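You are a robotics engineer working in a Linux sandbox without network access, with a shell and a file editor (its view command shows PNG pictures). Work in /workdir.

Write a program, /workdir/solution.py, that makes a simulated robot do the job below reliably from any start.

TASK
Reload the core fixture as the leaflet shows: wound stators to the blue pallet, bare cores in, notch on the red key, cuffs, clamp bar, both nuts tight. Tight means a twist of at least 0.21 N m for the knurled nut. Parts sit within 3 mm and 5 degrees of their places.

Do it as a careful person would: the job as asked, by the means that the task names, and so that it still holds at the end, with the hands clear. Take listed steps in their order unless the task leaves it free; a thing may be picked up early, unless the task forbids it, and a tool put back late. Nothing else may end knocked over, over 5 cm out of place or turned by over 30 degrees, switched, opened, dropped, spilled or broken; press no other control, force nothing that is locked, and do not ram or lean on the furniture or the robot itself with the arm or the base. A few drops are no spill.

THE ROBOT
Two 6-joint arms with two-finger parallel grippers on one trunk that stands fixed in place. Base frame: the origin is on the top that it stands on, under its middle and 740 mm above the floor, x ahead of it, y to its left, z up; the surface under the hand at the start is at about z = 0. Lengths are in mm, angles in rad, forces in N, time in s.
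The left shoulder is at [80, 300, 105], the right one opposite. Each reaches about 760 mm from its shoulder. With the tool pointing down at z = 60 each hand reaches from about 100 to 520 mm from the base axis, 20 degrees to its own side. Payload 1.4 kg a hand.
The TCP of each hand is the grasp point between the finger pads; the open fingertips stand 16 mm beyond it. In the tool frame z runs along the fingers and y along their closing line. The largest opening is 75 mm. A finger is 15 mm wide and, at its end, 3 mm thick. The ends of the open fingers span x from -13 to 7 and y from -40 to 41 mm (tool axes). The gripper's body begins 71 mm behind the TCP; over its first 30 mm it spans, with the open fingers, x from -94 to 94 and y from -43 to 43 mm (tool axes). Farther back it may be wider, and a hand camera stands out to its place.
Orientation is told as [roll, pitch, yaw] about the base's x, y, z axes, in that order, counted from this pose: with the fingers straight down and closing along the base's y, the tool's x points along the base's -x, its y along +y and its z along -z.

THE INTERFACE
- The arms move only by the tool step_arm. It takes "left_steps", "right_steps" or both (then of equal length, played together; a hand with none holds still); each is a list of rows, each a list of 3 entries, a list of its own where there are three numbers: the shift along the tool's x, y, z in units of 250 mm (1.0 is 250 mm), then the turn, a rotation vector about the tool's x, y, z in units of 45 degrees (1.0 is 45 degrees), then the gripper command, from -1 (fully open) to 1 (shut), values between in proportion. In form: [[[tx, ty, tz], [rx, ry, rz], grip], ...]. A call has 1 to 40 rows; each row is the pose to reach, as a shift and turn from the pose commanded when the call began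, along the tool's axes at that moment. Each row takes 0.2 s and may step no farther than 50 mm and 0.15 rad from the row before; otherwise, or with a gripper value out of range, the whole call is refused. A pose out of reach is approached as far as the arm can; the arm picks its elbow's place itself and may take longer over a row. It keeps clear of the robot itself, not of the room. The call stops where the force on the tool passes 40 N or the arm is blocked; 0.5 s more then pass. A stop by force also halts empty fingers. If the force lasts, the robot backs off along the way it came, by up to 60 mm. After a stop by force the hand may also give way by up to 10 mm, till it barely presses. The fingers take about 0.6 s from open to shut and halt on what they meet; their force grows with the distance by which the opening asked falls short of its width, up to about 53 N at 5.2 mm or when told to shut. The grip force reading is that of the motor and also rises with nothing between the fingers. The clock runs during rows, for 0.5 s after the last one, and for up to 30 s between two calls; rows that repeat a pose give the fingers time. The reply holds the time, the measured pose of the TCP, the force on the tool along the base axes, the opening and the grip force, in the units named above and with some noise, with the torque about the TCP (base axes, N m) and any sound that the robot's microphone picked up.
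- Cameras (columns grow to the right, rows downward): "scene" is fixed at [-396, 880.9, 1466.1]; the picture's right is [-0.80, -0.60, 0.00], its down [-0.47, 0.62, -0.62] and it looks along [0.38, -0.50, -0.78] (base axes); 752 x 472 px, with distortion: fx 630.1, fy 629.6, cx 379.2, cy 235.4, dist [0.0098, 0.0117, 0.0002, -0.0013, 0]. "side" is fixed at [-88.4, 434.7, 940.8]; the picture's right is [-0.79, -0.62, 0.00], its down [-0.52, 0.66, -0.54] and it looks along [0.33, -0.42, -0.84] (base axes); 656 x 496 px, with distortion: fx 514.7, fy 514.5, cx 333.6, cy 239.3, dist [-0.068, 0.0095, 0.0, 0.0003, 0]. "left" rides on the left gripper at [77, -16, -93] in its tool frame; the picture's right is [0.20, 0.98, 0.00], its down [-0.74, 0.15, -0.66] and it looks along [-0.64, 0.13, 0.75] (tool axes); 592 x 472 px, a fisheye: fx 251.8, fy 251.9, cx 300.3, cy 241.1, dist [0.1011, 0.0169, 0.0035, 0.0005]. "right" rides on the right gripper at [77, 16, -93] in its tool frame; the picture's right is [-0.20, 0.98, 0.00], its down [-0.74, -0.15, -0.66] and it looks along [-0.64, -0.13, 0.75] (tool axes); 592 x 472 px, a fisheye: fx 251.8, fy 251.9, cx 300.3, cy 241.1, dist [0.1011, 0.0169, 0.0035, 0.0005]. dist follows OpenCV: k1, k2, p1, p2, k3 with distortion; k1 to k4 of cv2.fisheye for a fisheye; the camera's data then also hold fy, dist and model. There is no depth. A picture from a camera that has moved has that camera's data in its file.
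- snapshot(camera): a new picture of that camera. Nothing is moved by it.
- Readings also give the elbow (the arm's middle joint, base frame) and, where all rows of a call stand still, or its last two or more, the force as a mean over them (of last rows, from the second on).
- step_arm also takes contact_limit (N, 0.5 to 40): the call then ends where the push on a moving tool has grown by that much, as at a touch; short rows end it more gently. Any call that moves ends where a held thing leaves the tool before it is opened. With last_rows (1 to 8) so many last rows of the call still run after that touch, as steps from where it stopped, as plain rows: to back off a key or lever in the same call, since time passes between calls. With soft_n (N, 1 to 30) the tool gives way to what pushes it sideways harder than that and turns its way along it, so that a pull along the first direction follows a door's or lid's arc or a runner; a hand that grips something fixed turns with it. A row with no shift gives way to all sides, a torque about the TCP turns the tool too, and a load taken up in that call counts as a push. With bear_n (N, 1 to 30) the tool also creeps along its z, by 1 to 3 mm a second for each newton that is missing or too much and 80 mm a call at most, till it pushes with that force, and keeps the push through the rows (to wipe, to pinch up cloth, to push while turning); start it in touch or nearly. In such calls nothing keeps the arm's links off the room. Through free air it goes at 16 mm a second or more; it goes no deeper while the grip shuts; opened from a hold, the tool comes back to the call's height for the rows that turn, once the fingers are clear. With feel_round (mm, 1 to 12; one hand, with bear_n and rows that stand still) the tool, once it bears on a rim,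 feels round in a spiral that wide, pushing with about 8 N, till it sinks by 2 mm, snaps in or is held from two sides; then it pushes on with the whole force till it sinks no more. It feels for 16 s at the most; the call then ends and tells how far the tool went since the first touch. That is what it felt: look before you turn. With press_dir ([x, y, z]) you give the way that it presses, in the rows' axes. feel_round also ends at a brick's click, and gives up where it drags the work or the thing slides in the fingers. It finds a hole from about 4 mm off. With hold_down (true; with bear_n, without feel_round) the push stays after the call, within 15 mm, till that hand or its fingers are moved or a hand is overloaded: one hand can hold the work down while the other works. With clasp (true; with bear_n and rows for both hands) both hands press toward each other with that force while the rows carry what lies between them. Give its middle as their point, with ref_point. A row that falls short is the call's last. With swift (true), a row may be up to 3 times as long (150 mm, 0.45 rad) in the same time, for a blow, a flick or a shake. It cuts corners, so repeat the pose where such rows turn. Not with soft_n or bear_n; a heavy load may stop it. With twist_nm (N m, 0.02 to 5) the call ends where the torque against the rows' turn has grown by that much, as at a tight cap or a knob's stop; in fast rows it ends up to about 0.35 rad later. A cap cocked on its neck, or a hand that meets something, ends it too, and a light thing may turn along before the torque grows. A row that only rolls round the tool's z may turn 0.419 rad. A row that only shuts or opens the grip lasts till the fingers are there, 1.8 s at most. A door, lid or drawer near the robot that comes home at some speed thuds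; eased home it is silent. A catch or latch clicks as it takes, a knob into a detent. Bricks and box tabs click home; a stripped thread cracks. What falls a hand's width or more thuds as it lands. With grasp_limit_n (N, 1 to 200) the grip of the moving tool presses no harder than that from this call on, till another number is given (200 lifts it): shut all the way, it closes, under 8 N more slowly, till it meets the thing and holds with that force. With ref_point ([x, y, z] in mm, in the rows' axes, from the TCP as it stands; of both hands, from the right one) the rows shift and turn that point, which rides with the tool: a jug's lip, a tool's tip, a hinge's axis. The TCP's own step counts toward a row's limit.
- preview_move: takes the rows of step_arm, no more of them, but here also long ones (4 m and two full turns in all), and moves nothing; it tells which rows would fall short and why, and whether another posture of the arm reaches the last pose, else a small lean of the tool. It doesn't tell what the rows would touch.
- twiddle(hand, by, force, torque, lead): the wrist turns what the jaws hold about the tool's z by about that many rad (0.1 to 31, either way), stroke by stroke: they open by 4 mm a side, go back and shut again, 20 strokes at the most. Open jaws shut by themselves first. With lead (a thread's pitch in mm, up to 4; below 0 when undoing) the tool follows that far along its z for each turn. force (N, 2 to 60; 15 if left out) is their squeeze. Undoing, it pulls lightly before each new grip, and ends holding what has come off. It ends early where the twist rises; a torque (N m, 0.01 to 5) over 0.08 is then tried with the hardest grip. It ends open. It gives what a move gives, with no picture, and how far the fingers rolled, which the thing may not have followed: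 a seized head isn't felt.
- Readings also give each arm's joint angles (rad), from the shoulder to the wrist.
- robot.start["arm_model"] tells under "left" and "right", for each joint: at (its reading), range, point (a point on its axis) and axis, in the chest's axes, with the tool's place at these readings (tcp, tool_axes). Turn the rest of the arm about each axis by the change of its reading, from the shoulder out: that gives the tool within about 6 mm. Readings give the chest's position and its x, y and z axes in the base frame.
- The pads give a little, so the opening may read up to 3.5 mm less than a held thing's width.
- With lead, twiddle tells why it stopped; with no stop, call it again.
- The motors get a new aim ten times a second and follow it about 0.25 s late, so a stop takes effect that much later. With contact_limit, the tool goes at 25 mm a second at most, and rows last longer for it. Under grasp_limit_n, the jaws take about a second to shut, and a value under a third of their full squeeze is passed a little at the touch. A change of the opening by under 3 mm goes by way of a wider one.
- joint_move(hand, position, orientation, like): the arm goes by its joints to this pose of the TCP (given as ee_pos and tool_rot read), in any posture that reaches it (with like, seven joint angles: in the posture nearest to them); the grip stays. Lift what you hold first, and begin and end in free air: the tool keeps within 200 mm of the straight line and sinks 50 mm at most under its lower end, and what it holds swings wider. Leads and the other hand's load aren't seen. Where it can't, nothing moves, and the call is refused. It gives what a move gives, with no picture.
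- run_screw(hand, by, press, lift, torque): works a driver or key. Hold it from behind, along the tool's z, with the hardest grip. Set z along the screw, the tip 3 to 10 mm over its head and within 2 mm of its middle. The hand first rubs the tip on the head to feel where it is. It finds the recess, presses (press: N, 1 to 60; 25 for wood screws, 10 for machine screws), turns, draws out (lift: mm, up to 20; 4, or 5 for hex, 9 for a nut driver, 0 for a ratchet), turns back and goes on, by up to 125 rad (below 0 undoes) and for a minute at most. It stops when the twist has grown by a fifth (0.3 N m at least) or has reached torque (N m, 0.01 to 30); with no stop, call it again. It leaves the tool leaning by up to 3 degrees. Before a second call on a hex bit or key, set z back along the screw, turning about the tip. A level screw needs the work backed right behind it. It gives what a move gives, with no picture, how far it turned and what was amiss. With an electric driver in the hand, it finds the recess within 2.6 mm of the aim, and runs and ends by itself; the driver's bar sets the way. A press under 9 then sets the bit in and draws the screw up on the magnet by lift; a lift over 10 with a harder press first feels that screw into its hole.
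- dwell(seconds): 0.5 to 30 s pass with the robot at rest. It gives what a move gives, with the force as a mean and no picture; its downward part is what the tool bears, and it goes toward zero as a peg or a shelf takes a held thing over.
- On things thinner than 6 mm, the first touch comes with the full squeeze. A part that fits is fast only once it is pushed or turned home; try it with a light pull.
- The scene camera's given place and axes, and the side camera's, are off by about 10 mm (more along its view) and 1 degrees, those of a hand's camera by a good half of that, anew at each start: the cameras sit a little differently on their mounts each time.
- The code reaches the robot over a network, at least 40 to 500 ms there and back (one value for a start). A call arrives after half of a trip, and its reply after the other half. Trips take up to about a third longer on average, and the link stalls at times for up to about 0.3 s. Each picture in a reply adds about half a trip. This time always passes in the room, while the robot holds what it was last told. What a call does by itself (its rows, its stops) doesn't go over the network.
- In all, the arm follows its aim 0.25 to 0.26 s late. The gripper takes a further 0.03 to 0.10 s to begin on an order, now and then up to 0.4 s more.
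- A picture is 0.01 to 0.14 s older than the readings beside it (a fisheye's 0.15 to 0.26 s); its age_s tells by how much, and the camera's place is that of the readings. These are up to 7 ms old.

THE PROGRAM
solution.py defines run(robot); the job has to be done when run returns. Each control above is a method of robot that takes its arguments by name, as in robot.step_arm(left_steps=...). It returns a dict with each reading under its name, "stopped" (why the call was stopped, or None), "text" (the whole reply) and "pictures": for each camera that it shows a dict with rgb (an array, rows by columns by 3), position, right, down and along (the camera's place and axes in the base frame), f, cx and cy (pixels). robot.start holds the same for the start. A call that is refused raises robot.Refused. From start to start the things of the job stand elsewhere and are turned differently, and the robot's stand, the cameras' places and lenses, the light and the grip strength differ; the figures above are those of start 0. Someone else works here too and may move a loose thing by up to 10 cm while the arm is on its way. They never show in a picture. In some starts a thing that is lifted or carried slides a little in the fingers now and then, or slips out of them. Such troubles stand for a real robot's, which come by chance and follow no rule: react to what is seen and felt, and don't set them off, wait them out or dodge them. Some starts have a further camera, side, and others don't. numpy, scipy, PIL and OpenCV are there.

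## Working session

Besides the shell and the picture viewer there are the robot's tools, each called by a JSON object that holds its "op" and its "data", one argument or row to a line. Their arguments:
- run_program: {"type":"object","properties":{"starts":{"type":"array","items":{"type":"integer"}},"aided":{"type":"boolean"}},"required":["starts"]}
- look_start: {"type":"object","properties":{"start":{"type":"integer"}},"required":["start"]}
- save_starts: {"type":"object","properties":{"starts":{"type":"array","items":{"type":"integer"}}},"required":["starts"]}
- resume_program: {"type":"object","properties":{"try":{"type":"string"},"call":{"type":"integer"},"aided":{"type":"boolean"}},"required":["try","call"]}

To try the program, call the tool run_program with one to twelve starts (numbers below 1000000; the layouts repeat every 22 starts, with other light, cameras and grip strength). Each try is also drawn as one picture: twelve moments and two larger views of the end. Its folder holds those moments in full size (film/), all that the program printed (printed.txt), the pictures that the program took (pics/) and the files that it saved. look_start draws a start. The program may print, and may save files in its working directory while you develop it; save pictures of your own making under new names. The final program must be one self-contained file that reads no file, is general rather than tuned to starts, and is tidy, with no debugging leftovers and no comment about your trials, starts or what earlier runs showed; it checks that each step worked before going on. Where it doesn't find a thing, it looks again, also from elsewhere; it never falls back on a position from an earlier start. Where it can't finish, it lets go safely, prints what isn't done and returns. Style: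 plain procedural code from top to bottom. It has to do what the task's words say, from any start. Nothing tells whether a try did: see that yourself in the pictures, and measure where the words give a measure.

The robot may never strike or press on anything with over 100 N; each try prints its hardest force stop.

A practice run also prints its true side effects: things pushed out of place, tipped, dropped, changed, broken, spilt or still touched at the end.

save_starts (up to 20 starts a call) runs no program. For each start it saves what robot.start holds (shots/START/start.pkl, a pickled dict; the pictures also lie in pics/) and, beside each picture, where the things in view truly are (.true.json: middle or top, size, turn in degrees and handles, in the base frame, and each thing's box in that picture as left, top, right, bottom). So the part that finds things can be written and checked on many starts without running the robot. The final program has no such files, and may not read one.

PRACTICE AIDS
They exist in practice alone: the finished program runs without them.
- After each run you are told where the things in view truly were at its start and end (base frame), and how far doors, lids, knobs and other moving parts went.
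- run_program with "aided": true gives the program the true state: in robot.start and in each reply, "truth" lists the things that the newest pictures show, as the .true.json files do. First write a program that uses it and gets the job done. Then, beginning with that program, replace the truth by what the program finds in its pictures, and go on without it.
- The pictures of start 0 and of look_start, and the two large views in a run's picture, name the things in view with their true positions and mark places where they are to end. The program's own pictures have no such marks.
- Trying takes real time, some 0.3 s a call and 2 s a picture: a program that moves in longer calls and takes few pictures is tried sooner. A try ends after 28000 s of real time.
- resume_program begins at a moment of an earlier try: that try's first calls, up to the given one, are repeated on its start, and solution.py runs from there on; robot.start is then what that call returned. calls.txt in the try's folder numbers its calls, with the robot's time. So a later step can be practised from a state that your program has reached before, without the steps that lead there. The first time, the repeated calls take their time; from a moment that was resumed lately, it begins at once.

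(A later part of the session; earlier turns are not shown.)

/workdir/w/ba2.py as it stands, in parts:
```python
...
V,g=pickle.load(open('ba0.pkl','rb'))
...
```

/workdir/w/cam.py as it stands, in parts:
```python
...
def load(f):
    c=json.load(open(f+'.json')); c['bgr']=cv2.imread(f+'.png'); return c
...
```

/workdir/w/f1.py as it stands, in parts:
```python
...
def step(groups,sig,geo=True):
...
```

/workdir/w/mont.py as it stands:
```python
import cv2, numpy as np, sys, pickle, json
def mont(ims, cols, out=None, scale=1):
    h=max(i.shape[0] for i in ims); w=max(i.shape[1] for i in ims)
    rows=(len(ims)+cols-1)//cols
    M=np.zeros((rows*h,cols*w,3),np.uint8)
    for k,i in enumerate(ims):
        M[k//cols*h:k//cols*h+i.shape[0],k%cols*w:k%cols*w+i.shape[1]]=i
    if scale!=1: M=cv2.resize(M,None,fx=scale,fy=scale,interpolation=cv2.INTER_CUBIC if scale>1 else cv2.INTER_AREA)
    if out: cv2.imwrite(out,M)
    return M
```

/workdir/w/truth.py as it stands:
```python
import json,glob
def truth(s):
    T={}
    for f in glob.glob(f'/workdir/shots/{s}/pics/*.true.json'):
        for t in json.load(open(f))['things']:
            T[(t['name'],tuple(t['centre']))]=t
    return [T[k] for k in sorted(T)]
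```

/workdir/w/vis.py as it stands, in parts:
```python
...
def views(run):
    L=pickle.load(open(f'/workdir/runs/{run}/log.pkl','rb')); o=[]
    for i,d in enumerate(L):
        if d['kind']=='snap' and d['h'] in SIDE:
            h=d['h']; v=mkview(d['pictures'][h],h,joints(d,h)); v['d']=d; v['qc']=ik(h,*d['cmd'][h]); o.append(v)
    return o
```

View /workdir/w/a.png

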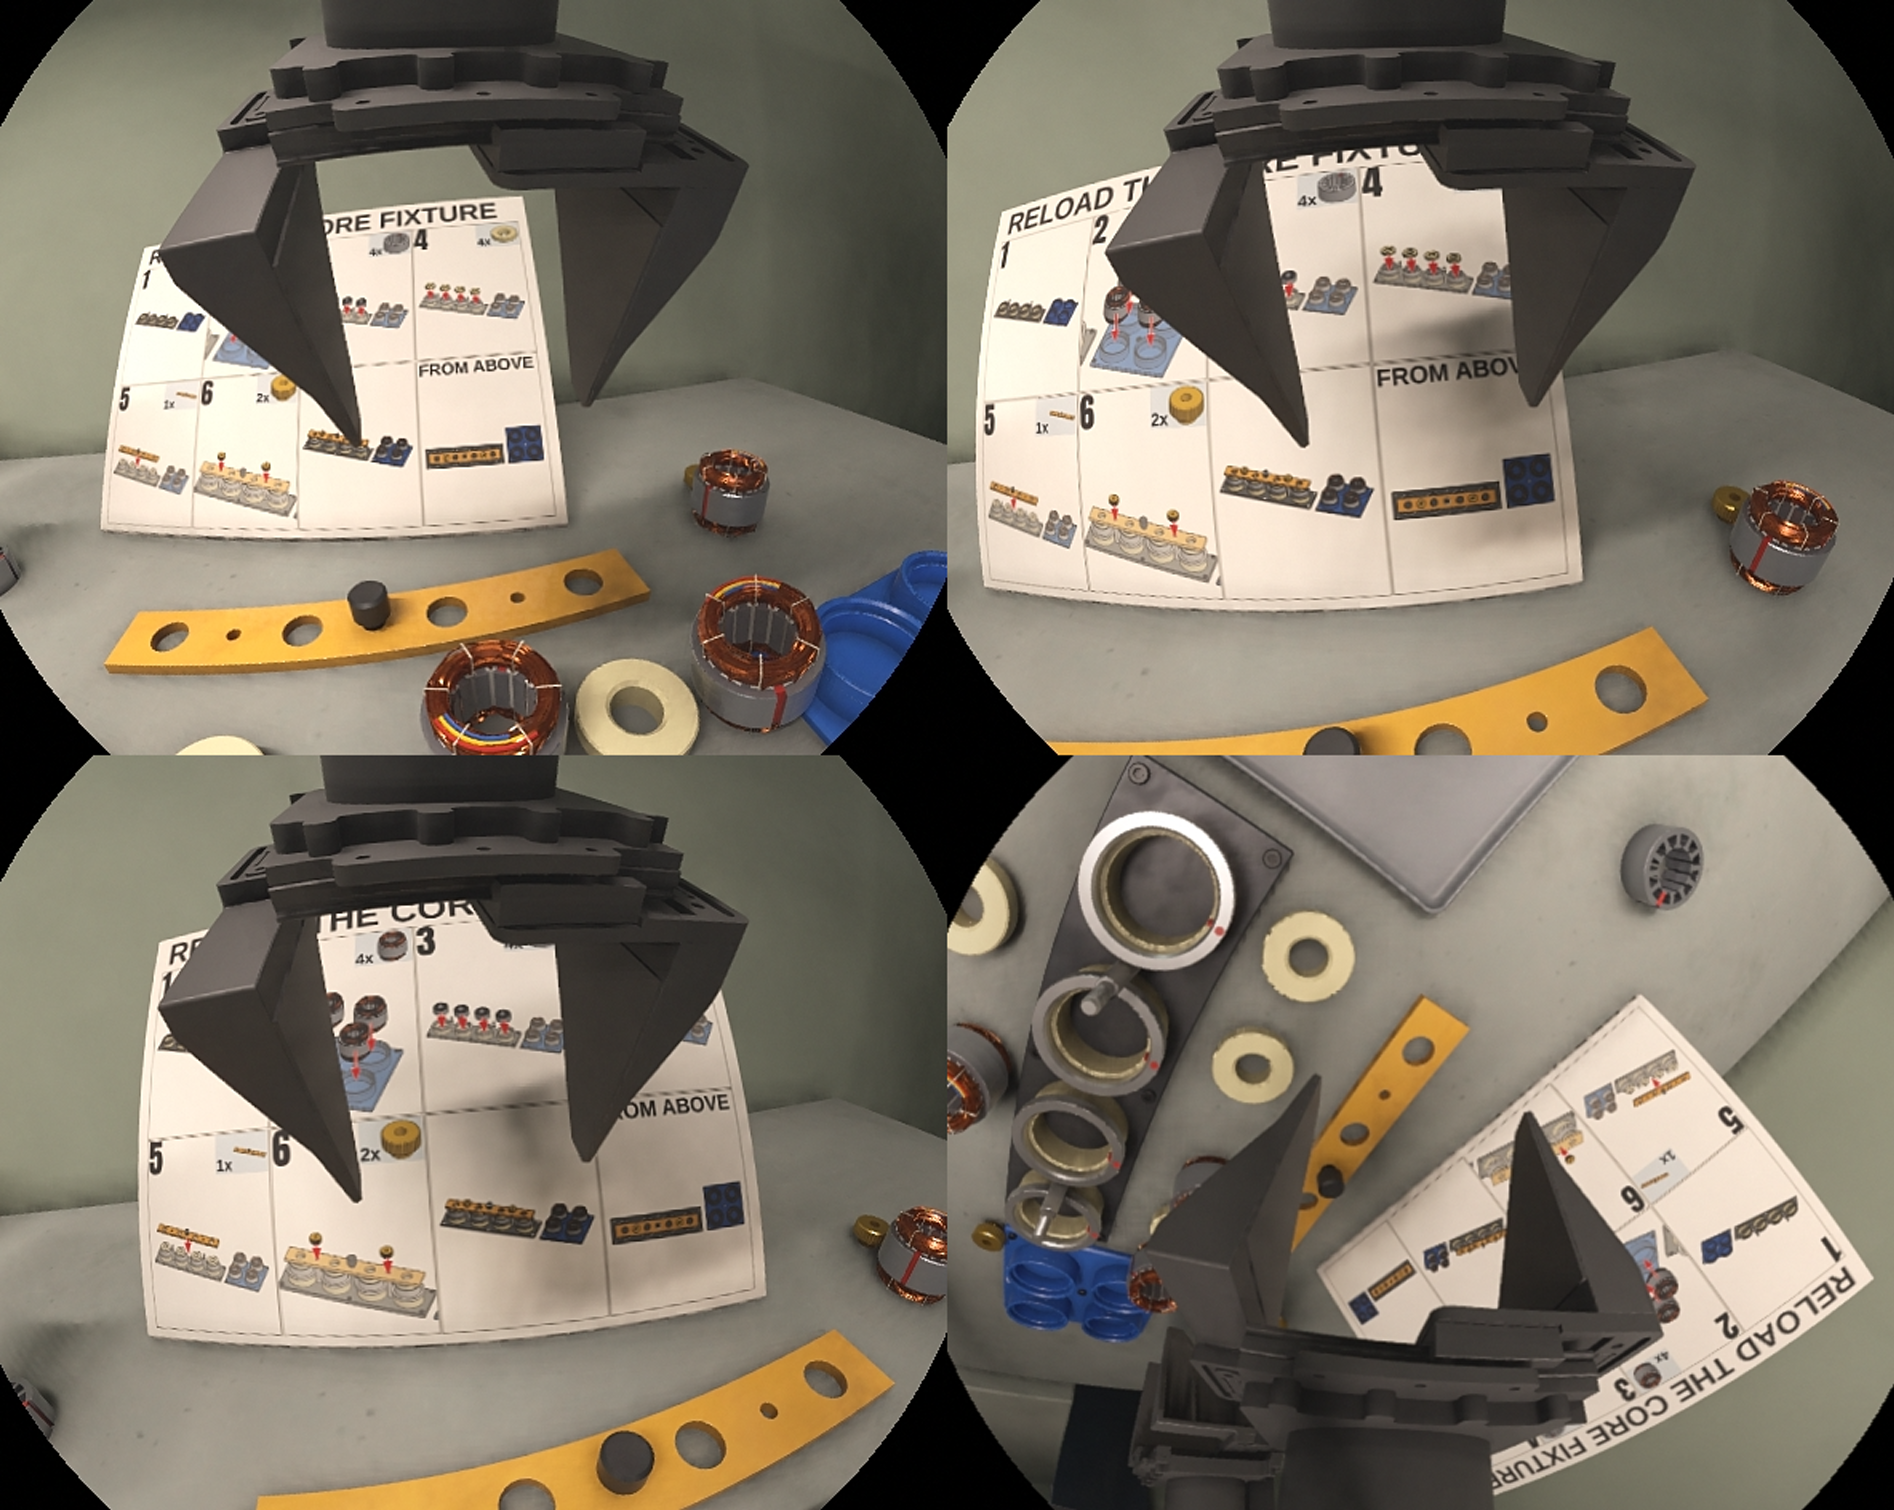

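View /workdir/w/b.png

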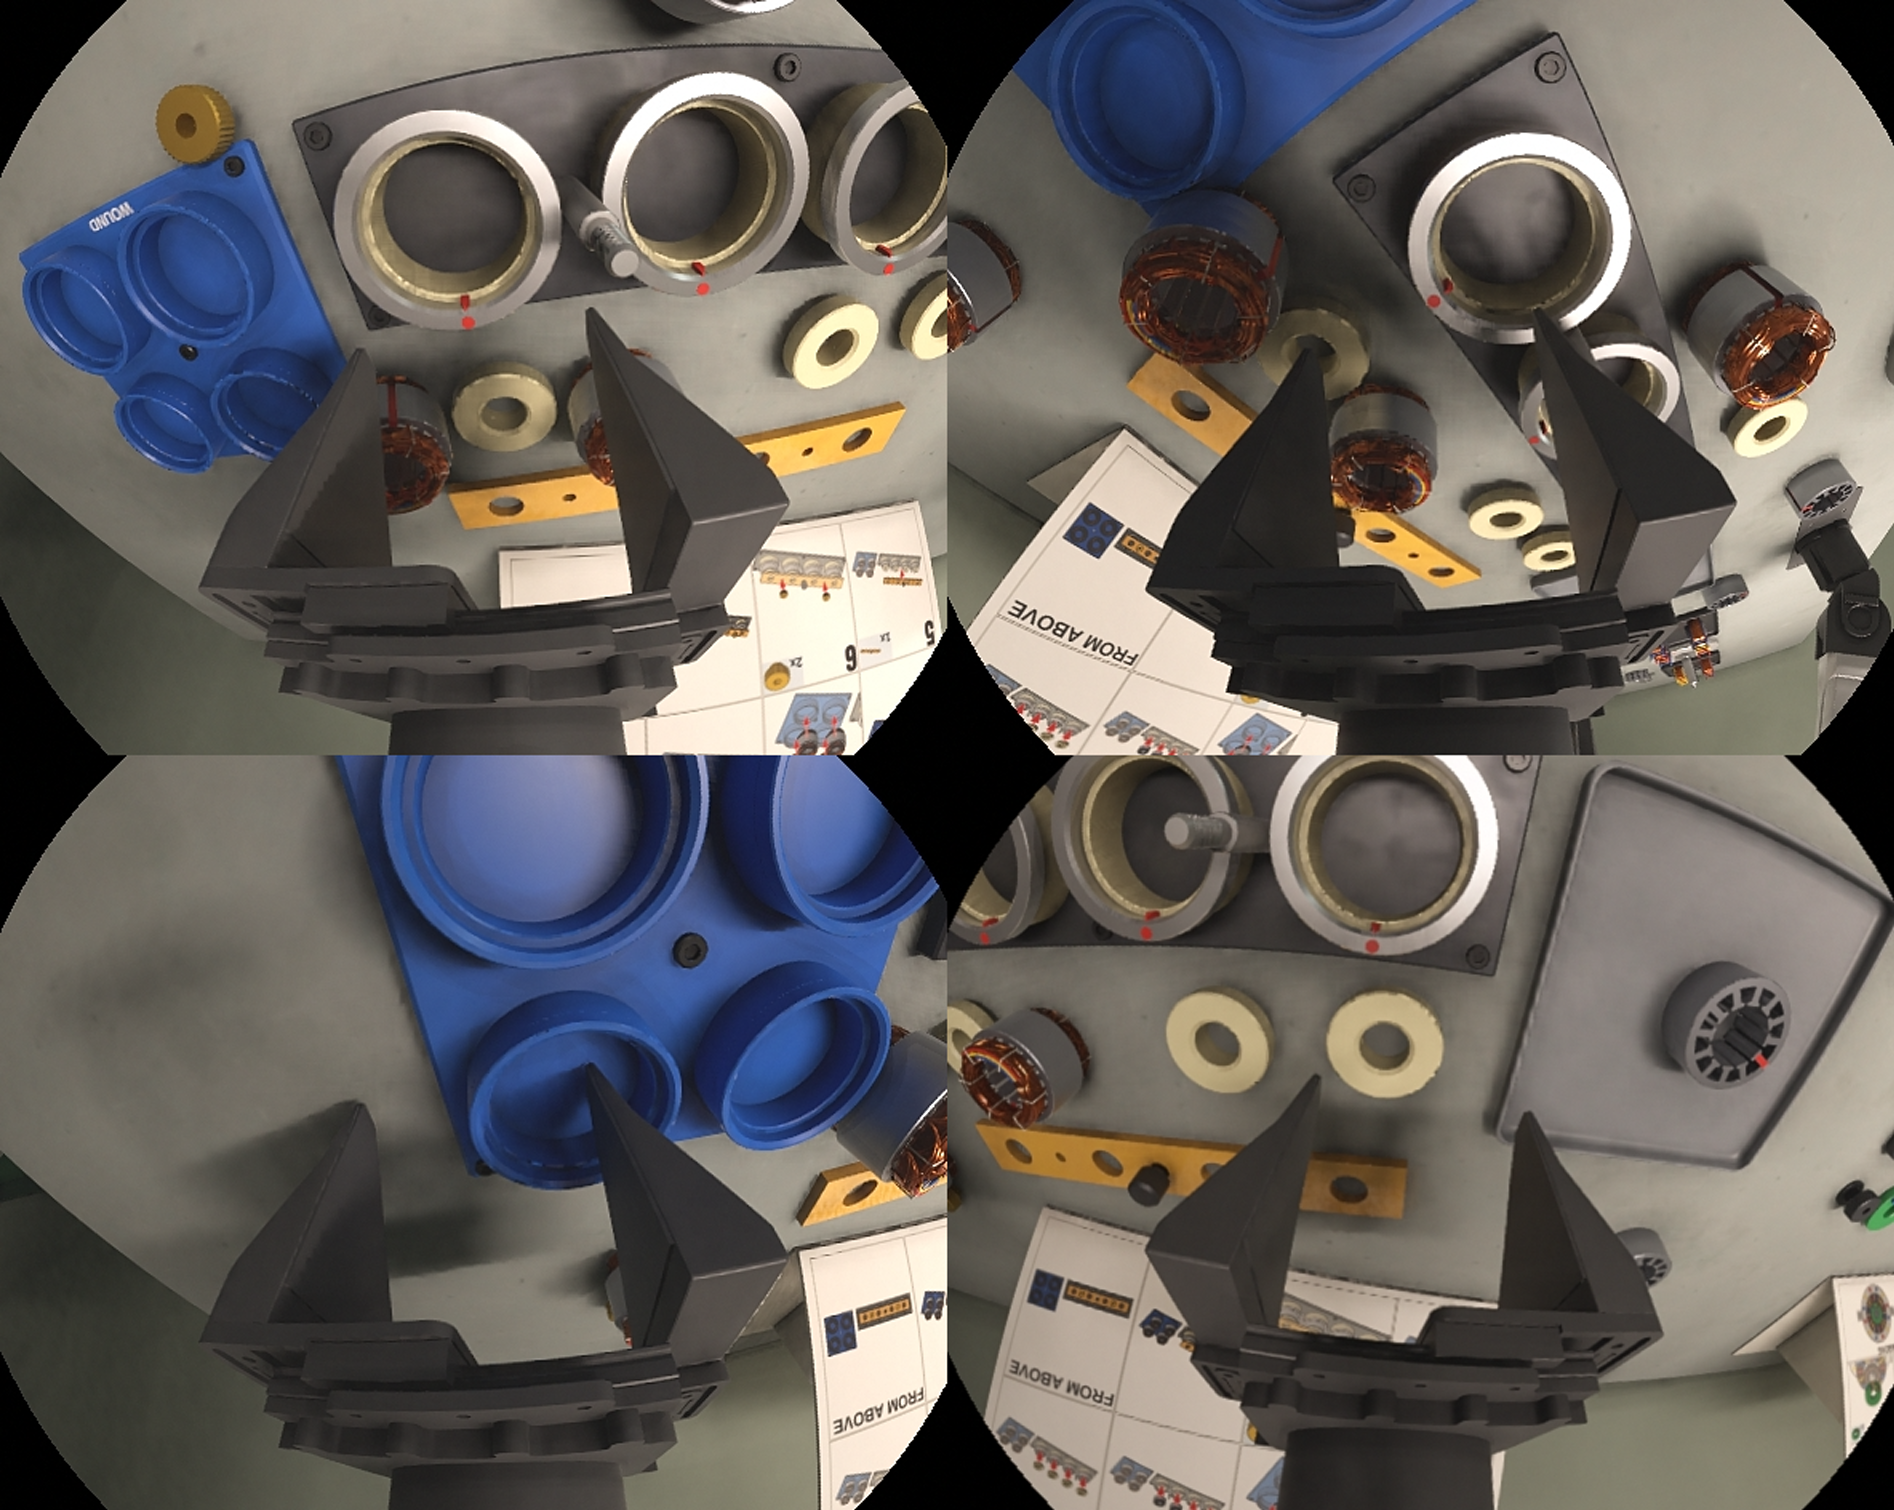

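```bash
mkdir -p /workdir/src && cd /workdir/src && cat > a_geom.py <<'EOF'
"""Reloads the core fixture: stators to the pallet, then cores, cuffs, clamp bar and nuts.

The hand cameras first calibrate the arms against the fixture and find the parts. Each part is
then looked at again, gripped, measured in the hand, steered over its place and checked there.
Lengths are in mm and angles in rad. A pose is a pair (position, rotation matrix).
"""
import cv2
import numpy as np
from scipy.spatial.transform import Rotation

# ---------------------------------------------------------------- geometry and kinematics

HANDS = ("right", "left")
SIDE = {"right": -1.0, "left": 1.0}
UP = np.array([0.0, 0.0, 1.0])
TOOL_DOWN = np.diag([-1.0, 1.0, -1.0])
WRIST = np.array([-44.0, 0.0, -166.3])
JOINT_LOW = np.array([-2.58, -1.535, 0.035, -1.535, 0.035, -2.059])
JOINT_HIGH = np.array([3.019, 2.059, 3.054, 1.535, 3.106, 2.059])


def norm(v):
    return np.sqrt((v * v).sum(-1))


def unit(v):
    return v / (norm(v)[..., None] + 1e-9)


def cross(a, b):
    return a[..., [1, 2, 0]] * b[..., [2, 0, 1]] - a[..., [2, 0, 1]] * b[..., [1, 2, 0]]


def turn(axis, angle):
    """Rotation matrices about the axis numbered 0, 1 or 2."""
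    i, j = (axis + 1) % 3, (axis + 2) % 3
    rot = np.zeros(np.shape(angle) + (3, 3))
    rot[..., axis, axis] = 1
    rot[..., i, i] = rot[..., j, j] = np.cos(angle)
    rot[..., j, i] = np.sin(angle)
    rot[..., i, j] = -np.sin(angle)
    return rot


def from_vector(vector):
    return Rotation.from_rotvec(vector).as_matrix()


def to_vector(rot):
    return Rotation.from_matrix(rot).as_rotvec()


def compose(a, b):
    return a[0] + (a[1] @ b[0][..., None])[..., 0], a[1] @ b[1]


def invert(pose):
    rot = np.swapaxes(pose[1], -1, -2)
    return -(rot @ pose[0][..., None])[..., 0], rot


def carry(pose, points):
    """Points given in a pose's frame, in the frame that the pose is given in."""
    return pose[0][..., None, :] + points @ np.swapaxes(pose[1], -1, -2)


def nudge(pose, step):
    """A pose shifted by step[:3] and turned about its own origin by step[3:]."""
    return pose[0] + step[..., :3], from_vector(step[..., 3:]) @ pose[1]


def lever(arm):
    """Maps a small shift and turn of a body to that of its point at the end of the arm."""
    matrix = np.eye(6)
    matrix[:3, 3:] = cross(np.eye(3), arm).T
    return matrix


def tilt_of(pose):
    return np.arccos(np.clip(pose[1][..., 2, 2], -1, 1))


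def heading_of(pose):
    return np.arctan2(pose[1][..., 1, 0], pose[1][..., 0, 0])


def forward(hand, q):
    """The tool's pose at these joint angles, and a point and the axis of each joint."""
    side = SIDE[hand]
    base = np.array([60.0, 300 * side, 105.0])
    swing = turn(2, -side * q[0])
    upper = swing @ turn(1, q[1])
    fore = upper @ turn(1, q[2] - np.pi / 2)
    bend = fore @ turn(1, q[3] - np.pi / 2)
    lean = bend @ turn(0, side * (q[4] - np.pi / 2))
    rot = lean @ turn(2, side * q[5]) @ TOOL_DOWN
    shoulder = base + 20 * swing[:, 0]
    elbow = shoulder + 264 * upper[:, 2]
    knuckle = elbow + 245 * fore[:, 0] + 60 * fore[:, 2]
    wrist = knuckle - 74 * bend[:, 2]
    points = np.array([base, shoulder, elbow, knuckle, wrist, wrist])
    axes = np.array([-side * UP, *[swing[:, 1]] * 3, side * bend[:, 0], side * lean[:, 2]])
    return (wrist - rot @ WRIST, rot), points, axes


def inverse(hand, pose):
    """Joint angles for one or many tool poses; NaN where the arm is too short."""
    side = SIDE[hand]
    wrist = pose[0] + pose[1] @ WRIST - [60, 300 * side, 105]
    swing = np.arctan2(wrist[..., 1], wrist[..., 0])
    rot = turn(2, -swing) @ pose[1] @ TOOL_DOWN
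    bend = np.arctan2(rot[..., 0, 2], rot[..., 2, 2])
    lean = -np.arcsin(np.clip(rot[..., 1, 2], -1, 1))
    roll = np.arctan2(rot[..., 1, 0], rot[..., 1, 1])
    out = norm(wrist[..., :2]) - 20 + 74 * np.sin(bend)
    up = wrist[..., 2] + 74 * np.cos(bend)
    upper, fore, span = 264.0, np.hypot(245, 60), np.hypot(out, up)
    with np.errstate(invalid="ignore"):
        shoulder = np.arctan2(out, up) - np.arccos((upper**2 + span**2 - fore**2) / (2 * upper * span))
        elbow = np.arccos((span**2 - upper**2 - fore**2) / (2 * upper * fore)) + np.arctan2(60, 245)
    return np.stack([-side * swing, shoulder, elbow, bend + np.pi - shoulder - elbow,
                     np.pi / 2 + side * lean, side * roll], -1)


def joint_room(q):
    """How far the joints are from their limits and the elbow from being straight."""
    room = np.minimum(q - JOINT_LOW, JOINT_HIGH - q).min(-1)
    return np.nan_to_num(np.minimum(room, q[..., 2] - 0.45), nan=-1.0)


EOF
cd /workdir/w && python3 - <<'EOF'
import sys; sys.path.insert(0,'../src')
import a_geom as g, kin, numpy as np, time
rng=np.random.default_rng(0)
for h in g.HANDS:
    q=np.array([.3,.5,1.3,1.2,1.4,.7])
    (p,R),O,A=g.forward(h,q); p2,R2,O2,A2=kin.fk(h,q,True); print(abs(p-p2).max(),abs(R-R2).max(),abs(O-O2).max(),abs(A-A2).max(),abs(g.inverse(h,(p,R))-q).max())
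t=time.time()
for _ in range(1000): g.forward(h,q)
print(time.time()-t)
EOF
cat ba3.py | head -40
```

```text
5.684341886080802e-14 0.0 5.684341886080802e-14 0.0 4.440892098500626e-16
5.684341886080802e-14 0.0 5.684341886080802e-14 0.0 4.440892098500626e-16
0.19928836822509766
from ba2 import *
for v in V: v['t']=v['t']+[245,-80,2]
def rzmap(V,cs,r0,r1,z0,z1,st=0.25,n=24,dmax=260,S=14):
    r,z=np.meshgrid(np.arange(r0,r1,st),np.arange(z1,z0,-st)); A=np.zeros(r.shape); N=np.zeros(r.shape)
    for c in cs:
      for v in V:
        if np.linalg.norm(v['t']-[c[0],c[1],30])>dmax: continue
        for a in np.arange(n)*2*np.pi/n:
            e=np.array([np.cos(a),np.sin(a),0]); P=np.array([c[0],c[1],0])+r[...,None]*e+z[...,None]*Z
            u0,nn=normals(v,P[len(P)//2,P.shape[1]//2],np.array([-e[1],e[0],0]))
            if not sample(v['valid'],u0[None],cv2.INTER_NEAREST)[0]: continue
            u=project(v,P); s=strength(v,u,nn); ok=sample(v['valid'],u,cv2.INTER_NEAREST)
            A+=s/(s+8)*ok; N+=ok
    A/=N+1; A=(A-A.min())/(A.max()-A.min())
    im=cv2.applyColorMap((cv2.resize(A,None,fx=S*st,fy=S*st,interpolation=cv2.INTER_CUBIC).clip(0,1)*255).astype(np.uint8),cv2.COLORMAP_TURBO)
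    for zz in range(int(np.ceil(z0/2))*2,int(z1),2):
        y=int((z1-zz+st/2)*S); cv2.putText(im,str(zz),(0,y+4),0,0.4,(255,255,255),1)
        for rr in range(int(np.ceil(r0/2))*2,int(r1),2): cv2.circle(im,(int((rr-r0+st/2)*S),y),1,(255,255,255),-1)
    for rr in range(int(np.ceil(r0/2))*2,int(r1),2): cv2.putText(im,str(rr),(int((rr-r0+st/2)*S)-7,10),0,0.4,(255,255,255),1)
    return im
if __name__=='__main__':
    ims=[rzmap(V,[(245,-80+k*84) for k in (-1.5,-.5,.5,1.5)],20,42,-2,46,n=12,dmax=210),
     rzmap(V,[(245,-164),(245,4)],0,12,42,90,n=12),
     rzmap(V,[(243,-313.4)],20,42,-2,46,dmax=330),
     rzmap(V,[(333.73,-26.89),(326.39,52.38)],6,30,-2,46)]
    cv2.imwrite('a.png',np.hstack(ims))
```

```bash
cd /workdir/src && cat > b_models.py <<'EOF'
# ---------------------------------------------------------------- shapes

def circle(radius, z, x=0.0, y=0.0, spacing=3.5):
    """Points on a level circle, each with its tangent."""
    angle = np.linspace(0, 2 * np.pi, max(12, 2 * int(np.pi * radius / spacing)), endpoint=False)
    cos, sin, zero = np.cos(angle), np.sin(angle), 0 * angle
    return np.stack([x + radius * cos, y + radius * sin, z + zero, -sin, cos, zero], 1)


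def path(corners, spacing=6.0):
    """Points along a chain of straight lines, each with its tangent."""
    rows = []
    for a, b in zip(np.array(corners[:-1], float), np.array(corners[1:], float)):
        count = max(2, int(norm(b - a) / spacing))
        rows += [[*(a + (b - a) * (k + 0.5) / count), *unit(b - a)] for k in range(count)]
    return np.array(rows)


def rectangle(half_x, half_y, z, spacing=6.0):
    return path([(half_x * i, half_y * j, z) for i, j in ((1, 1), (-1, 1), (-1, -1), (1, -1), (1, 1))], spacing)


def tube(outer, low, high, inner=0.0, x=0.0, y=0.0):
    """A solid as its middle, its half sizes and its outer and inner radius."""
    return [x, y, (low + high) / 2, 0, 0, (high - low) / 2, outer, inner]


def box(half_x, half_y, low, high, x=0.0, y=0.0):
    return [x, y, (low + high) / 2, half_x, half_y, (high - low) / 2, 0, 0]


NESTS = np.array([[0.0, y, 0.0] for y in (-126, -42, 42, 126)])
STUDS = np.array([[0.0, y, 0.0] for y in (-84, 84)])
POCKETS = np.array([[x, y, 0.0] for x in (39.5, -39.5) for y in (-39.5, 39.5)])

SHAPES = {
    "fixture": dict(
        edges=np.vstack([circle(r, z, y=y) for _, y, _ in NESTS for r, z in ((35.75, 37.6), (25.6, 10), (25.6, 28.9))]
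                        + [rectangle(45, 174.7, 10)]),
        probes=np.vstack([circle(35.75, 37.6, y=y, spacing=16) for _, y, _ in NESTS] + [rectangle(45, 174.7, 10, 45)]),
        solids=[box(45, 175, 0, 10)]
        + [tube(*size, y=y) for _, y, _ in NESTS for size in ((32, 10, 30, 25.6), (35.75, 30, 38, 28.5))]
        + [tube(*size, y=y) for _, y, _ in STUDS for size in ((6, 10, 60), (4, 60, 82))]),
    "pallet": dict(
        edges=np.vstack([circle(33, 29, x, y) for x, y, _ in POCKETS] + [rectangle(80, 80, 6)]),
        probes=np.vstack([circle(33, 29, x, y, 16) for x, y, _ in POCKETS] + [rectangle(80, 80, 6, 26)]),
        solids=[box(80, 80, 0, 6)] + [tube(33, 6, 29, 29, x, y) for x, y, _ in POCKETS]),
}

# A finger as (x, distance out from its pad, z) in the tool frame: its tip part, then its root part.
FINGER_PARTS = (np.array([(8, 0, 16), (8, 2, 16), (-3, 0, 16), (-3, 2, 16), (8, 0, -13), (8, 7, -13), (-31, 0, -13),
                          (-31, 4, -13)], float),
                np.array([(8, 0, -13), (8, 7, -13), (-31, 0, -13), (-31, 4, -13), (8, 0, -62), (8, 24, -52),
                          (8, 24, -62), (-70, 0, -52), (-70, 20, -56)], float))
# The edges by which the camera's place on the gripper is found, for the finger on its side and the other.
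FINGER_EDGES = ([[(7.6, 2.1, 14.9), (7.9, 6.9, -13.2), (8, 22.9, -52.4)], [(7, 0.3, 15.7), (7, 2, 15.7)],
                 [(-18, 0, 0.9), (-36.9, 1.3, -20.1), (-55.9, 2.8, -39.8)]],
                [[(8.3, 1, 14.7), (8.4, 5.8, -13), (8.4, 19.4, -46.1)], [(7.4, 21.8, -48.1), (6.9, 22.5, -62.1)],
                 [(7, 0.3, 15.7), (7, 2, 15.7)], [(-18, 0, 0.9), (-36.9, 1.3, -20.1), (-55.9, 2.8, -39.8)]])


EOF
cd /workdir/w; python3 f1.py | tail -16
```

```text
1 o [[8.3, 1.0, 14.7], [8.4, 5.8, -13.0], [8.4, 19.4, -46.1]]
0 i [[-17.9, 0.0, 0.8], [-36.9, 1.3, -20.0], [-55.7, 2.6, -39.9]]
1 i [[-18.0, -0.0, 0.9], [-36.8, 1.3, -20.2], [-56.0, 3.0, -39.7]]
0 t [[7.4, 1.9, 14.7], [7.0, 2.1, 15.9]]
1 t [[6.6, 0.9, 15.4], [6.2, 1.1, 16.0]]
0 b [[7.0, 25.0, -56.0], [-5.0, 25.0, -67.0]]
1 b [[7.4, 21.8, -48.1], [6.9, 22.5, -62.1]]
[[-2.64  1.47 -1.56 -0.1   0.27 -0.23]
 [ 8.06  0.2  -8.39  0.04 -0.36 -0.21]
 [ 1.91 -4.43  3.4  -0.33 -0.62 -0.04]
 [11.94 -4.42 -6.82  0.19  0.06  0.28]
 [-6.72  2.33  6.73 -0.28  0.1  -0.86]
 [-3.31  7.32 10.09 -0.12 -0.14 -0.15]
 [ 3.73 -0.3  -0.96 -0.28  0.13 -0.37]
 [ 8.8   1.23 -9.28  0.58 -0.27  0.17]]
[-0.57  0.62  1.62 -0.01  0.02 -0.09] [4.78 3.06 5.08 0.3  0.3  0.31]
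```

```bash
cd /workdir/src && cat > c_vision.py <<'EOF'
# ---------------------------------------------------------------- pictures

def nominal_mount(hand):
    along = unit(np.array([-0.6427, 0.1333 * SIDE[hand], 0.7544]))
    right = np.array([0.2032 * SIDE[hand], 0.9791, 0.0])
    right = unit(right - along * (along @ right))
    return np.array([77.4, -16 * SIDE[hand], -94.0]), np.stack([right, cross(along, right), along], 1)


def project(view, local):
    """Fisheye pixels of points given in the camera's frame."""
    x, y, z = np.moveaxis(local.astype(np.float32), -1, 0)
    fx, fy, cx, cy, k1, k2, k3, k4 = view["lens"]
    radius = np.sqrt(x * x + y * y) + 1e-6
    angle = np.arctan2(radius, z)
    square = angle * angle
    scale = angle * (1 + square * (k1 + square * (k2 + square * (k3 + square * k4)))) / radius
    return np.stack([x * scale * fx + cx, y * scale * fy + cy], -1)


def pixels(view, points):
    return project(view, (points - view["pose"][0]) @ view["pose"][1])


def sample(image, where):
    flat = where.reshape(-1, 2).astype(np.float32)
    grid = np.vstack([flat, np.zeros((512 - len(flat) % 512, 2), np.float32)]).reshape(-1, 512, 2)
    values = cv2.remap(image, grid, None, cv2.INTER_LINEAR).reshape((-1,) + image.shape[2:])
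    return values[:len(flat)].reshape(where.shape[:-1] + image.shape[2:]).astype(np.float32)


def make_view(picture):
    """Edge maps of a picture. An edge is a vector of its strength at twice the angle of its normal."""
    rgb = np.array(picture["rgb"])
    rows, cols = np.ogrid[:rgb.shape[0], :rgb.shape[1]]
    lit = (np.hypot(cols - picture["cx"], rows - picture["cy"]) < 298).astype(np.uint8)
    lit[:2] = lit[-2:] = lit[:, :2] = lit[:, -2:] = 0
    smooth = cv2.GaussianBlur(rgb.astype(np.float32), (0, 0), 0.7) * np.float32(110 / np.percentile(rgb, 70))
    gx, gy = (cv2.Sobel(smooth, cv2.CV_32F, *order, scale=1 / 8) for order in ((1, 0), (0, 1)))
    size = np.sqrt((gx * gx + gy * gy).mean(2))[..., None] + 1e-3
    edge = np.dstack([(gx * gx - gy * gy).mean(2), 2 * (gx * gy).mean(2)]) / size
    return dict(rgb=rgb, lit=lit, clear=lit, edge=(edge * 64).astype(np.int16),
                flow=(cv2.GaussianBlur(edge / (size + 4), (0, 0), 2.0) * 1000).astype(np.int16),
                lens=[float(v) for v in (picture["f"], picture["fy"], picture["cx"], picture["cy"], *picture["dist"])])


def finger_points(points, sign, width):
    return points * [1, sign, 1] + [0, sign * width / 2, 0]


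def mask_gripper(view, mount):
    """Marks the pixels that the gripper itself covers as not clear."""
    hulls = [finger_points(part, sign, view["width"]) for part in FINGER_PARTS for sign in (1, -1)]
    hulls.append(np.array([(x, y, z) for x in (-94, 20) for y in (-45, 45) for z in (-58, -110)], float))
    covered = np.zeros_like(view["lit"])
    for hull in hulls:
        dense = (hull[:, None, None] + (hull[None, :, None] - hull[:, None, None]) * np.linspace(0, 1, 5)[:, None])
        outline = project(view, carry(invert(mount), dense.reshape(-1, 3)))
        cv2.fillConvexPoly(covered, cv2.convexHull(outline.astype(np.int32)), 1)
    view["clear"] = view["lit"] & (1 - cv2.dilate(covered, np.ones((7, 7), np.uint8)))


def placed_edges(pose, edges):
    return carry(pose, edges[:, :3]), edges[:, 3:] @ np.swapaxes(pose[1], -1, -2)


def placed_solids(pose, solids):
    """Solids as rows of their middle, their sizes and their axes."""
    solids = np.array(solids, float)
    return np.hstack([carry(pose, solids[:, :3]), solids[:, 3:], np.tile(pose[1].ravel(), (len(solids), 1))])


def hidden(points, eye, solids, skin=0.5):
    """Which points lie behind one of the round solids, seen from the eye."""
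    solids = solids[solids[:, 6] > 0]
    half, outer, inner, axis = solids[:, 5] - skin, solids[:, 6] - skin, solids[:, 7], solids[:, 10::3]
    start, ray = points[:, None] - solids[:, :3], (eye - points)[:, None]
    start_z, ray_z = (start * axis).sum(-1), (ray * axis).sum(-1) + 1e-7
    low, high = np.clip(np.sort([(-half - start_z) / ray_z, (half - start_z) / ray_z], 0), 0, 1)
    a = (ray * ray).sum(-1) - ray_z**2 + 1e-9
    b = (start * ray).sum(-1) - start_z * ray_z
    c = (start * start).sum(-1) - start_z**2
    nearest, first, last = (c + t * (2 * b + a * t) for t in (np.clip(-b / a, low, high), low, high))
    return ((high > low) & (nearest < outer**2) & ((np.maximum(first, last) > (inner + skin)**2) | (inner == 0))).any(1)


def across(tangent):
    """What to multiply an edge vector with to get its strength along this tangent."""
    x, y = tangent[..., 0], tangent[..., 1]
    return np.stack([y * y - x * x, -2 * x * y], -1) / (x * x + y * y + 1e-12)[..., None]


def match_edges(view, points, tangents, centre, reach):
    """Looks for the edges within some pixels of where they should be.

    Gives the normal equations for a shift and a turn about the centre, and how many points are
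    in sight and how many of them lie on an edge.
    """
    spots = pixels(view, points)
    seen = sample(view["clear"], spots) > 0
    if seen.sum() < 4:
        return np.zeros((6, 6)), np.zeros(6), 0, 0.0
    points, tangents, spots = points[seen], tangents[seen], spots[seen]
    slope = (pixels(view, points[:, None] + 0.25 * np.eye(3)) - spots[:, None]) * 4
    along = (slope * tangents[..., None]).sum(1)
    normal = unit(along[:, ::-1] * [1, -1])
    steps = np.arange(-int(5 * reach) - 1, int(5 * reach) + 2) * 0.5
    edge = sample(view["edge"], spots[:, None] + steps[:, None] * normal[:, None]) / 64
    strength = np.maximum(2 * (edge * across(along)[:, None]).sum(-1) - norm(edge), 0)
    before, at, after = strength[:, :-2], strength[:, 1:-1], strength[:, 2:]
    merit = (at >= before) * (at > after) * at / (at + 5) * np.exp(-0.5 * (steps[1:-1] / reach)**2)
    best = np.arange(len(points)), merit.argmax(1)
    before, at, after = before[best], at[best], after[best]
    offset = steps[1:-1][best[1]] + 0.25 * (before - after) / np.minimum(before - 2 * at + after, -1e-6)
    trust = (merit[best] > 0) * at**2 / (at**2 + 9)
    offset = np.where(trust > 0, offset, 0)
    weight = trust / (1 + (2 * offset / reach)**2) / reach**2
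    gain = (slope * normal[:, None]).sum(-1)
    rows = np.hstack([gain, cross(points - centre, gain)])
    return (rows.T * weight) @ rows, (rows.T * weight) @ offset, len(points), (trust * np.exp(-offset**2 / 2)).sum()


def edge_merit(view, poses, probes):
    """For many poses: how well each probe lies along an edge of the picture."""
    points, tangents = placed_edges([part.astype(np.float32) for part in compose(invert(view["pose"]), poses)],
                                    probes.astype(np.float32))
    spots = project(view, points)
    merit = (sample(view["flow"], spots) * across(project(view, points + tangents) - spots)).sum(-1) / 1000
    return merit * sample(view["clear"], spots)


def evolve(merit, poses, spread, rounds, size=400):
    """The best pose found by varying the better ones less and less. The spread is a 6 x 6 factor."""
    random = np.random.default_rng(0)
    scores = np.concatenate([merit((poses[0][k:k + 2000], poses[1][k:k + 2000]))
                             for k in range(0, len(poses[0]), 2000)])
    for k in range(rounds):
        best = np.argsort(-scores)[:max(4, int(size / 8 * 0.7**k))]
        parents = np.resize(best, size)
        young = nudge((poses[0][parents], poses[1][parents]), random.normal(size=(size, 6)) @ spread.T * 0.75**k)
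        poses = [np.concatenate([old[best], new]) for old, new in zip(poses, young)]
        scores = np.concatenate([scores[best], merit(young)])
    return (poses[0][scores.argmax()], poses[1][scores.argmax()]), scores.max()


EOF
cat > d_calib.py <<'EOF'
# ---------------------------------------------------------------- calibration

# One Gaussian belief holds, for each arm, the joints' offsets, their play, their passing errors
# and the camera's place on the gripper, and then where the fixture and the pallet stand.
ARM_INDEX = {"right": 0, "left": 24}
STAND_INDEX = {"fixture": 48, "pallet": 51}
PASSING_ERROR = 0.003
belief = {}


def reset_belief():
    arm_mean = np.r_[np.zeros(6), [-0.003] + [0] * 5, np.zeros(12)]
    arm_spread = np.r_[[0.035] * 6, [0.002] * 6, [PASSING_ERROR] * 6, [0.6] * 3, [0.002] * 3]
    belief["mean"] = np.r_[arm_mean, arm_mean, 245, -40, 0, 280, -330, 0]
    belief["cov"] = np.diag(np.r_[arm_spread, arm_spread, 25, 130, 0.07, 100, 200, 0.3]**2)
    belief["joints"] = {hand: np.zeros(6) for hand in HANDS}
    belief["stands"] = ["fixture"]


def stand_pose(name):
    x, y, yaw = belief["mean"][STAND_INDEX[name]:][:3]
    return np.array([x, y, 0.0]), turn(2, yaw)


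def joint_error(hand, way):
    """True less read joint angles, given the way in which each joint moved last."""
    offset, play, passing = belief["mean"][ARM_INDEX[hand]:][:18].reshape(3, 6)
    return offset + play * way + passing


def mount_pose(hand):
    return nudge(nominal_mount(hand), belief["mean"][ARM_INDEX[hand] + 18:][:6])


def aim_view(view):
    """Sets the view's tool and camera poses from its joint readings."""
    hand = view["hand"]
    view["tool"], view["points"], view["axes"] = forward(hand, view["joints"] + joint_error(hand, view["way"]))
    view["pose"] = compose(view["tool"], mount_pose(hand))


def camera_basis(view, centre):
    """How the camera shifts at the centre, and turns, for a change of each number of the belief."""
    joints = np.vstack([cross(view["axes"], centre - view["points"]).T, view["axes"].T])
    mount = lever(centre - view["pose"][0]) @ np.kron(np.eye(2), view["tool"][1])
    basis = np.zeros((6, len(belief["mean"])))
    basis[:, ARM_INDEX[view["hand"]]:][:, :24] = np.hstack([joints, joints * view["way"], joints, mount])
    return basis


def stand_basis(view, name):
    basis = -camera_basis(view, stand_pose(name)[0])
    basis[[0, 1, 5], STAND_INDEX[name] + np.arange(3)] = 1
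    return basis


def fit_mount(hand, views):
    """Finds the camera's place on the gripper from the outline of the open fingers."""
    view = dict(views[0], pose=nominal_mount(hand))
    for key in ("edge", "flow"):
        view[key] = np.mean([v[key] for v in views], 0, dtype=np.float32)
    chains = [finger_points(np.array(chain), sign, view["width"])
              for sign, finger in zip((-SIDE[hand], SIDE[hand]), FINGER_EDGES) for chain in finger]
    edges = np.vstack([path(chain, 2.0) for chain in chains])
    shifts = np.random.default_rng(0).normal(size=(4000, 3)) * 5
    (shift, _), _ = evolve(lambda poses: edge_merit(view, poses, edges[::2]).sum(1) - (poses[0]**2).sum(1) / 100,
                           (shifts, np.tile(np.eye(3), (len(shifts), 1, 1))), np.diag([1.5] * 3 + [0] * 3), 5)
    step, prior = np.r_[-shift, 0, 0, 0], np.diag(1 / np.array([6] * 3 + [0.008] * 3)**2)
    for reach in (3, 2, 2, 1.5, 1, 1, 1):
        view["pose"] = nudge(nominal_mount(hand), step)
        info, pull, seen, hits = match_edges(view, edges[:, :3], edges[:, 3:], view["pose"][0], reach)
        step -= np.linalg.solve(info + prior, pull + prior @ step)
    belief["mean"][ARM_INDEX[hand] + 18:][:6] = step
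    return hits / max(seen, 1)


def search_fixture(view, count):
    """The fixture's pose in the camera's frame, searched as widely as the belief leaves it open."""
    basis = stand_basis(view, "fixture")
    factor = np.linalg.cholesky(basis @ belief["cov"] @ basis.T + 1e-9 * np.eye(6))
    poses = nudge(stand_pose("fixture"), np.random.default_rng(0).normal(size=(count, 6)) @ factor.T * 1.2)
    pose, _ = evolve(lambda poses: edge_merit(view, poses, SHAPES["fixture"]["probes"]).sum(1), poses,
                     np.diag([3, 3, 5, 0.03, 0.03, 0.02]), 7)
    return compose(invert(view["pose"]), pose)


def localise(view, solids=np.zeros((0, 17)), search=0, keep=True):
    """Corrects the belief by the fixture and the pallet in a view. Gives how many edge points fit."""
    hand, first = view["hand"], ARM_INDEX[view["hand"]] + 12
    fade = np.ones(len(belief["mean"]))
    fade[first:first + 6] = 0.9 * np.exp(-norm(view["joints"] - belief["joints"][hand]))
    belief["joints"][hand] = view["joints"]
    belief["mean"] = start = belief["mean"] * fade
    belief["cov"] = belief["cov"] * np.outer(fade, fade) + np.diag(1 - fade**2) * PASSING_ERROR**2
    prior = np.linalg.inv(belief["cov"])
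    aim_view(view)
    found = search_fixture(view, search) if search else None
    for reach in (0, 0, 0) * bool(search) + (3, 2, 1.5, 1, 1):
        info, pull, seen, hits = prior.copy(), prior @ (start - belief["mean"]), 0, 0
        cover = np.vstack([solids] + [placed_solids(stand_pose(n), SHAPES[n]["solids"]) for n in belief["stands"]])
        for name in belief["stands"] if reach else ["fixture"]:
            pose, basis = stand_pose(name), stand_basis(view, name)
            if reach:
                points, tangents = placed_edges(pose, SHAPES[name]["edges"])
                shown = sample(view["clear"], pixels(view, points)) > 0
                shown[shown] = ~hidden(points[shown], view["pose"][0], cover)
                weight, push, count, good = match_edges(view, points[shown], tangents[shown], pose[0], reach)
                seen, hits = seen + count, hits + good
            else:
                goal = compose(view["pose"], found)
                weight = np.diag([1, 1, 0.3, 1e3, 1e4, 1e4])
                push = weight @ np.r_[goal[0] - pose[0], to_vector(goal[1] @ pose[1].T)]
            info, pull = info + basis.T @ weight @ basis, pull + basis.T @ push
        belief["mean"] = belief["mean"] + np.linalg.solve(info, pull)
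        aim_view(view)
    change = belief["mean"] - start
    view["fit"] = (seen, hits, change @ prior @ change)
    good = hits > max(25, 0.35 * seen) and change @ prior @ change < 60
    if good and keep:
        belief["cov"] = np.linalg.inv(info)
    else:
        belief["mean"] = start
        aim_view(view)
    return hits * good


EOF
cat > /workdir/w/build.py <<'EOF'
import glob,sys
src=''.join(open(f).read() for f in sorted(glob.glob('/workdir/src/[a-z]_*.py')))
open('/workdir/w/sol.py','w').write(src.rstrip()+'\n')
EOF
cat > /workdir/w/dev.py <<'EOF'
import build, pickle, time, sys
import numpy as np, cv2
import sol
from sol import *
from mont import mont
from truth import truth
cv2.setNumThreads(1)
np.set_printoptions(precision=2,suppress=True,linewidth=170)
def oldviews(run):
    L=pickle.load(open(f'/workdir/runs/{run}/log.pkl','rb')); o=[]
    for d in L:
        if d['kind']=='snap' and d['h'] in SIDE:
            h=d['h']; v=make_view(d['pictures'][h]); q=np.delete(np.array(d[h+'_joint angles']),2)
            v.update(hand=h,joints=q,way=np.clip((inverse(h,d['cmd'][h])-q)/0.004,-1,1),width=d[h+'_gripper_width']); o.append(v)
    return o
def canvas(v,s=2,mask=False):
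    im=v['rgb'][...,::-1].copy()
    if mask: im[v['clear']==0]=im[v['clear']==0]//2+np.array([0,0,90],np.uint8)
    return cv2.resize(im,None,fx=s,fy=s,interpolation=cv2.INTER_CUBIC)
def dots(im,uv,s=2,col=(0,255,0),r=14):
    for x,y in uv:
        if abs(x)<2000 and abs(y)<2000: cv2.circle(im,(int(((x+.5)*s-.5)*16),int(((y+.5)*s-.5)*16)),r,col,-1,cv2.LINE_AA,4)
    return im
def drawstands(v,s=2,mask=False):
    im=canvas(v,s,mask)
    for n in belief['stands']:
        P,T=placed_edges(stand_pose(n),SHAPES[n]['edges']); k=~hidden(P,v['pose'][0],placed_solids(stand_pose(n),SHAPES[n]['solids'])); dots(im,pixels(v,P[k]),s)
    return im
EOF
cd /workdir/w; cat > t1.py <<'EOF'
from dev import *
for s in (112,115,117,118,124,125,126,129):
    t=time.time(); V=oldviews(f'007_start{s}'); reset_belief(); t1=time.time()
    for h in HANDS:
        sc=fit_mount(h,[v for v in V if v['hand']==h and v['width']>70]); print(s,h,round(sc,2),belief['mean'][ARM_INDEX[h]+18:][:6]*[1,1,1,57,57,57])
        for v in V:
            if v['hand']==h: mask_gripper(v,mount_pose(h))
    t2=time.time()
    for k in (2,3,4,5,10,11,12,13):
        localise(V[k],search=12000,keep=False); print(k,np.round(V[k]['fit']),end=' ')
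    print('\n times',t1-t,t2-t1,time.time()-t2)
    if s==112: mont([canvas(V[k],1,True) for k in (0,3,8,11)],2,'a.png')
EOF
python3 t1.py
```

```text
112 right 0.92 [ 6.02  1.87 -7.15 -0.18  0.39 -0.11]
112 left 0.91 [  7.17  -2.15 -10.73   0.28  -0.14   0.05]
2 [551. 379.   2.] 3 [529. 399.   1.] 4 [660. 506.   2.] 5 [506. 202.   4.] 10 [357. 212.   4.] 11 [610. 421.   2.] 12 [601. 426.   2.] 13 [611.  94.  16.] 
 times 1.3502633571624756 0.3060586452484131 2.7739181518554688
115 right 0.95 [-7.22 -0.05  7.97  0.14  0.29 -0.23]
115 left 0.93 [-1.52  4.71 -2.99 -0.24  0.26  0.17]
2 [532. 308.   1.] 3 [643. 498.   3.] 4 [609. 444.   2.] 5 [358. 112.   6.] 10 [519. 417.   2.] 11 [597. 466.   3.] 12 [638. 528.   1.] 13 [413.  97.   9.] 
 times 1.1719787120819092 0.30114030838012695 2.7866575717926025
117 right 0.94 [-0.5  -1.32 12.51 -0.52  0.47 -0.17]
117 left 0.91 [ 3.63  5.5  -4.88 -0.53  0.47  0.18]
2 [470. 363.   5.] 3 [468. 350.   5.] 4 [657. 538.   2.] 5 [503. 366.   2.] 10 [574. 144.  10.] 11 [531. 367.   4.] 12 [551. 376.   3.] 13 [604.  81.  10.] 
 times 1.107175588607788 0.3129127025604248 2.6394810676574707
118 right 0.95 [-0.82  0.1   1.73 -0.25 -0.23 -0.02]
118 left 0.92 [ 4.42  1.53 -1.11 -0.22  0.27  0.14]
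2 [509. 204.   2.] 3 [639. 333.   1.] 4 [577. 374.   2.] 5 [582. 196.  24.] 10 [524. 388.   3.] 11 [641. 356.   2.] 12 [661. 541.   3.] 13 [330. 241.   3.] 
 times 0.9348134994506836 0.22333502769470215 2.4644827842712402
124 right 0.95 [-0.68 -3.74  5.99 -0.36  0.19 -0.13]
124 left 0.93 [ 6.01 -2.95 -4.71 -0.45  0.52  0.3 ]
2 [518. 313.   0.] 3 [629. 263.   3.] 4 [573. 472.   2.] 5 [476. 292.   2.] 10 [466. 139.   7.] 11 [559. 324.   3.] 12 [540. 404.   5.] 13 [651.  68.  20.] 
 times 1.0757901668548584 0.31821560859680176 2.2121050357818604
125 right 0.94 [ 3.21  2.63 -2.54 -0.8  -0.29  0.04]
125 left 0.91 [ 4.38  0.07 -9.16 -0.09  0.18 -0.25]
2 [543. 298.   3.] 3 [617. 486.   3.] 4 [589. 443.   3.] 5 [378. 117.   7.] 10 [556. 443.   1.] 11 [645. 389.   1.] 12 [652. 539.   2.] 13 [498. 200.   6.] 
 times 0.8357143402099609 0.20466327667236328 1.940260410308838
126 right 0.93 [ 1.7   5.82 -1.95 -0.46  0.17 -0.47]
126 left 0.91 [10.46 -1.51 -5.52  0.03  0.08  0.39]
2 [508. 392.   2.] 3 [645. 519.   3.] 4 [603. 481.   4.] 5 [468. 136.  10.] 10 [571. 449.   1.] 11 [638. 477.   1.] 12 [653. 550.   2.] 13 [483. 142.   6.] 
 times 1.0567317008972168 0.3156900405883789 2.807634115219116
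129 right 0.92 [ 1.26 -2.   -8.97  0.08 -0.03 -0.12]
129 left 0.93 [ 3.37 -1.73 -1.86 -0.18 -0.23  0.01]
2 [523. 201.   2.] 3 [634. 377.   3.] 4 [562. 405.   5.] 5 [586. 121.  27.] 10 [522. 404.   4.] 11 [644. 372.   3.] 12 [659. 540.   2.] 13 [499. 133.  13.] 
 times 1.067009687423706 0.3117659091949463 2.63692569732666
```

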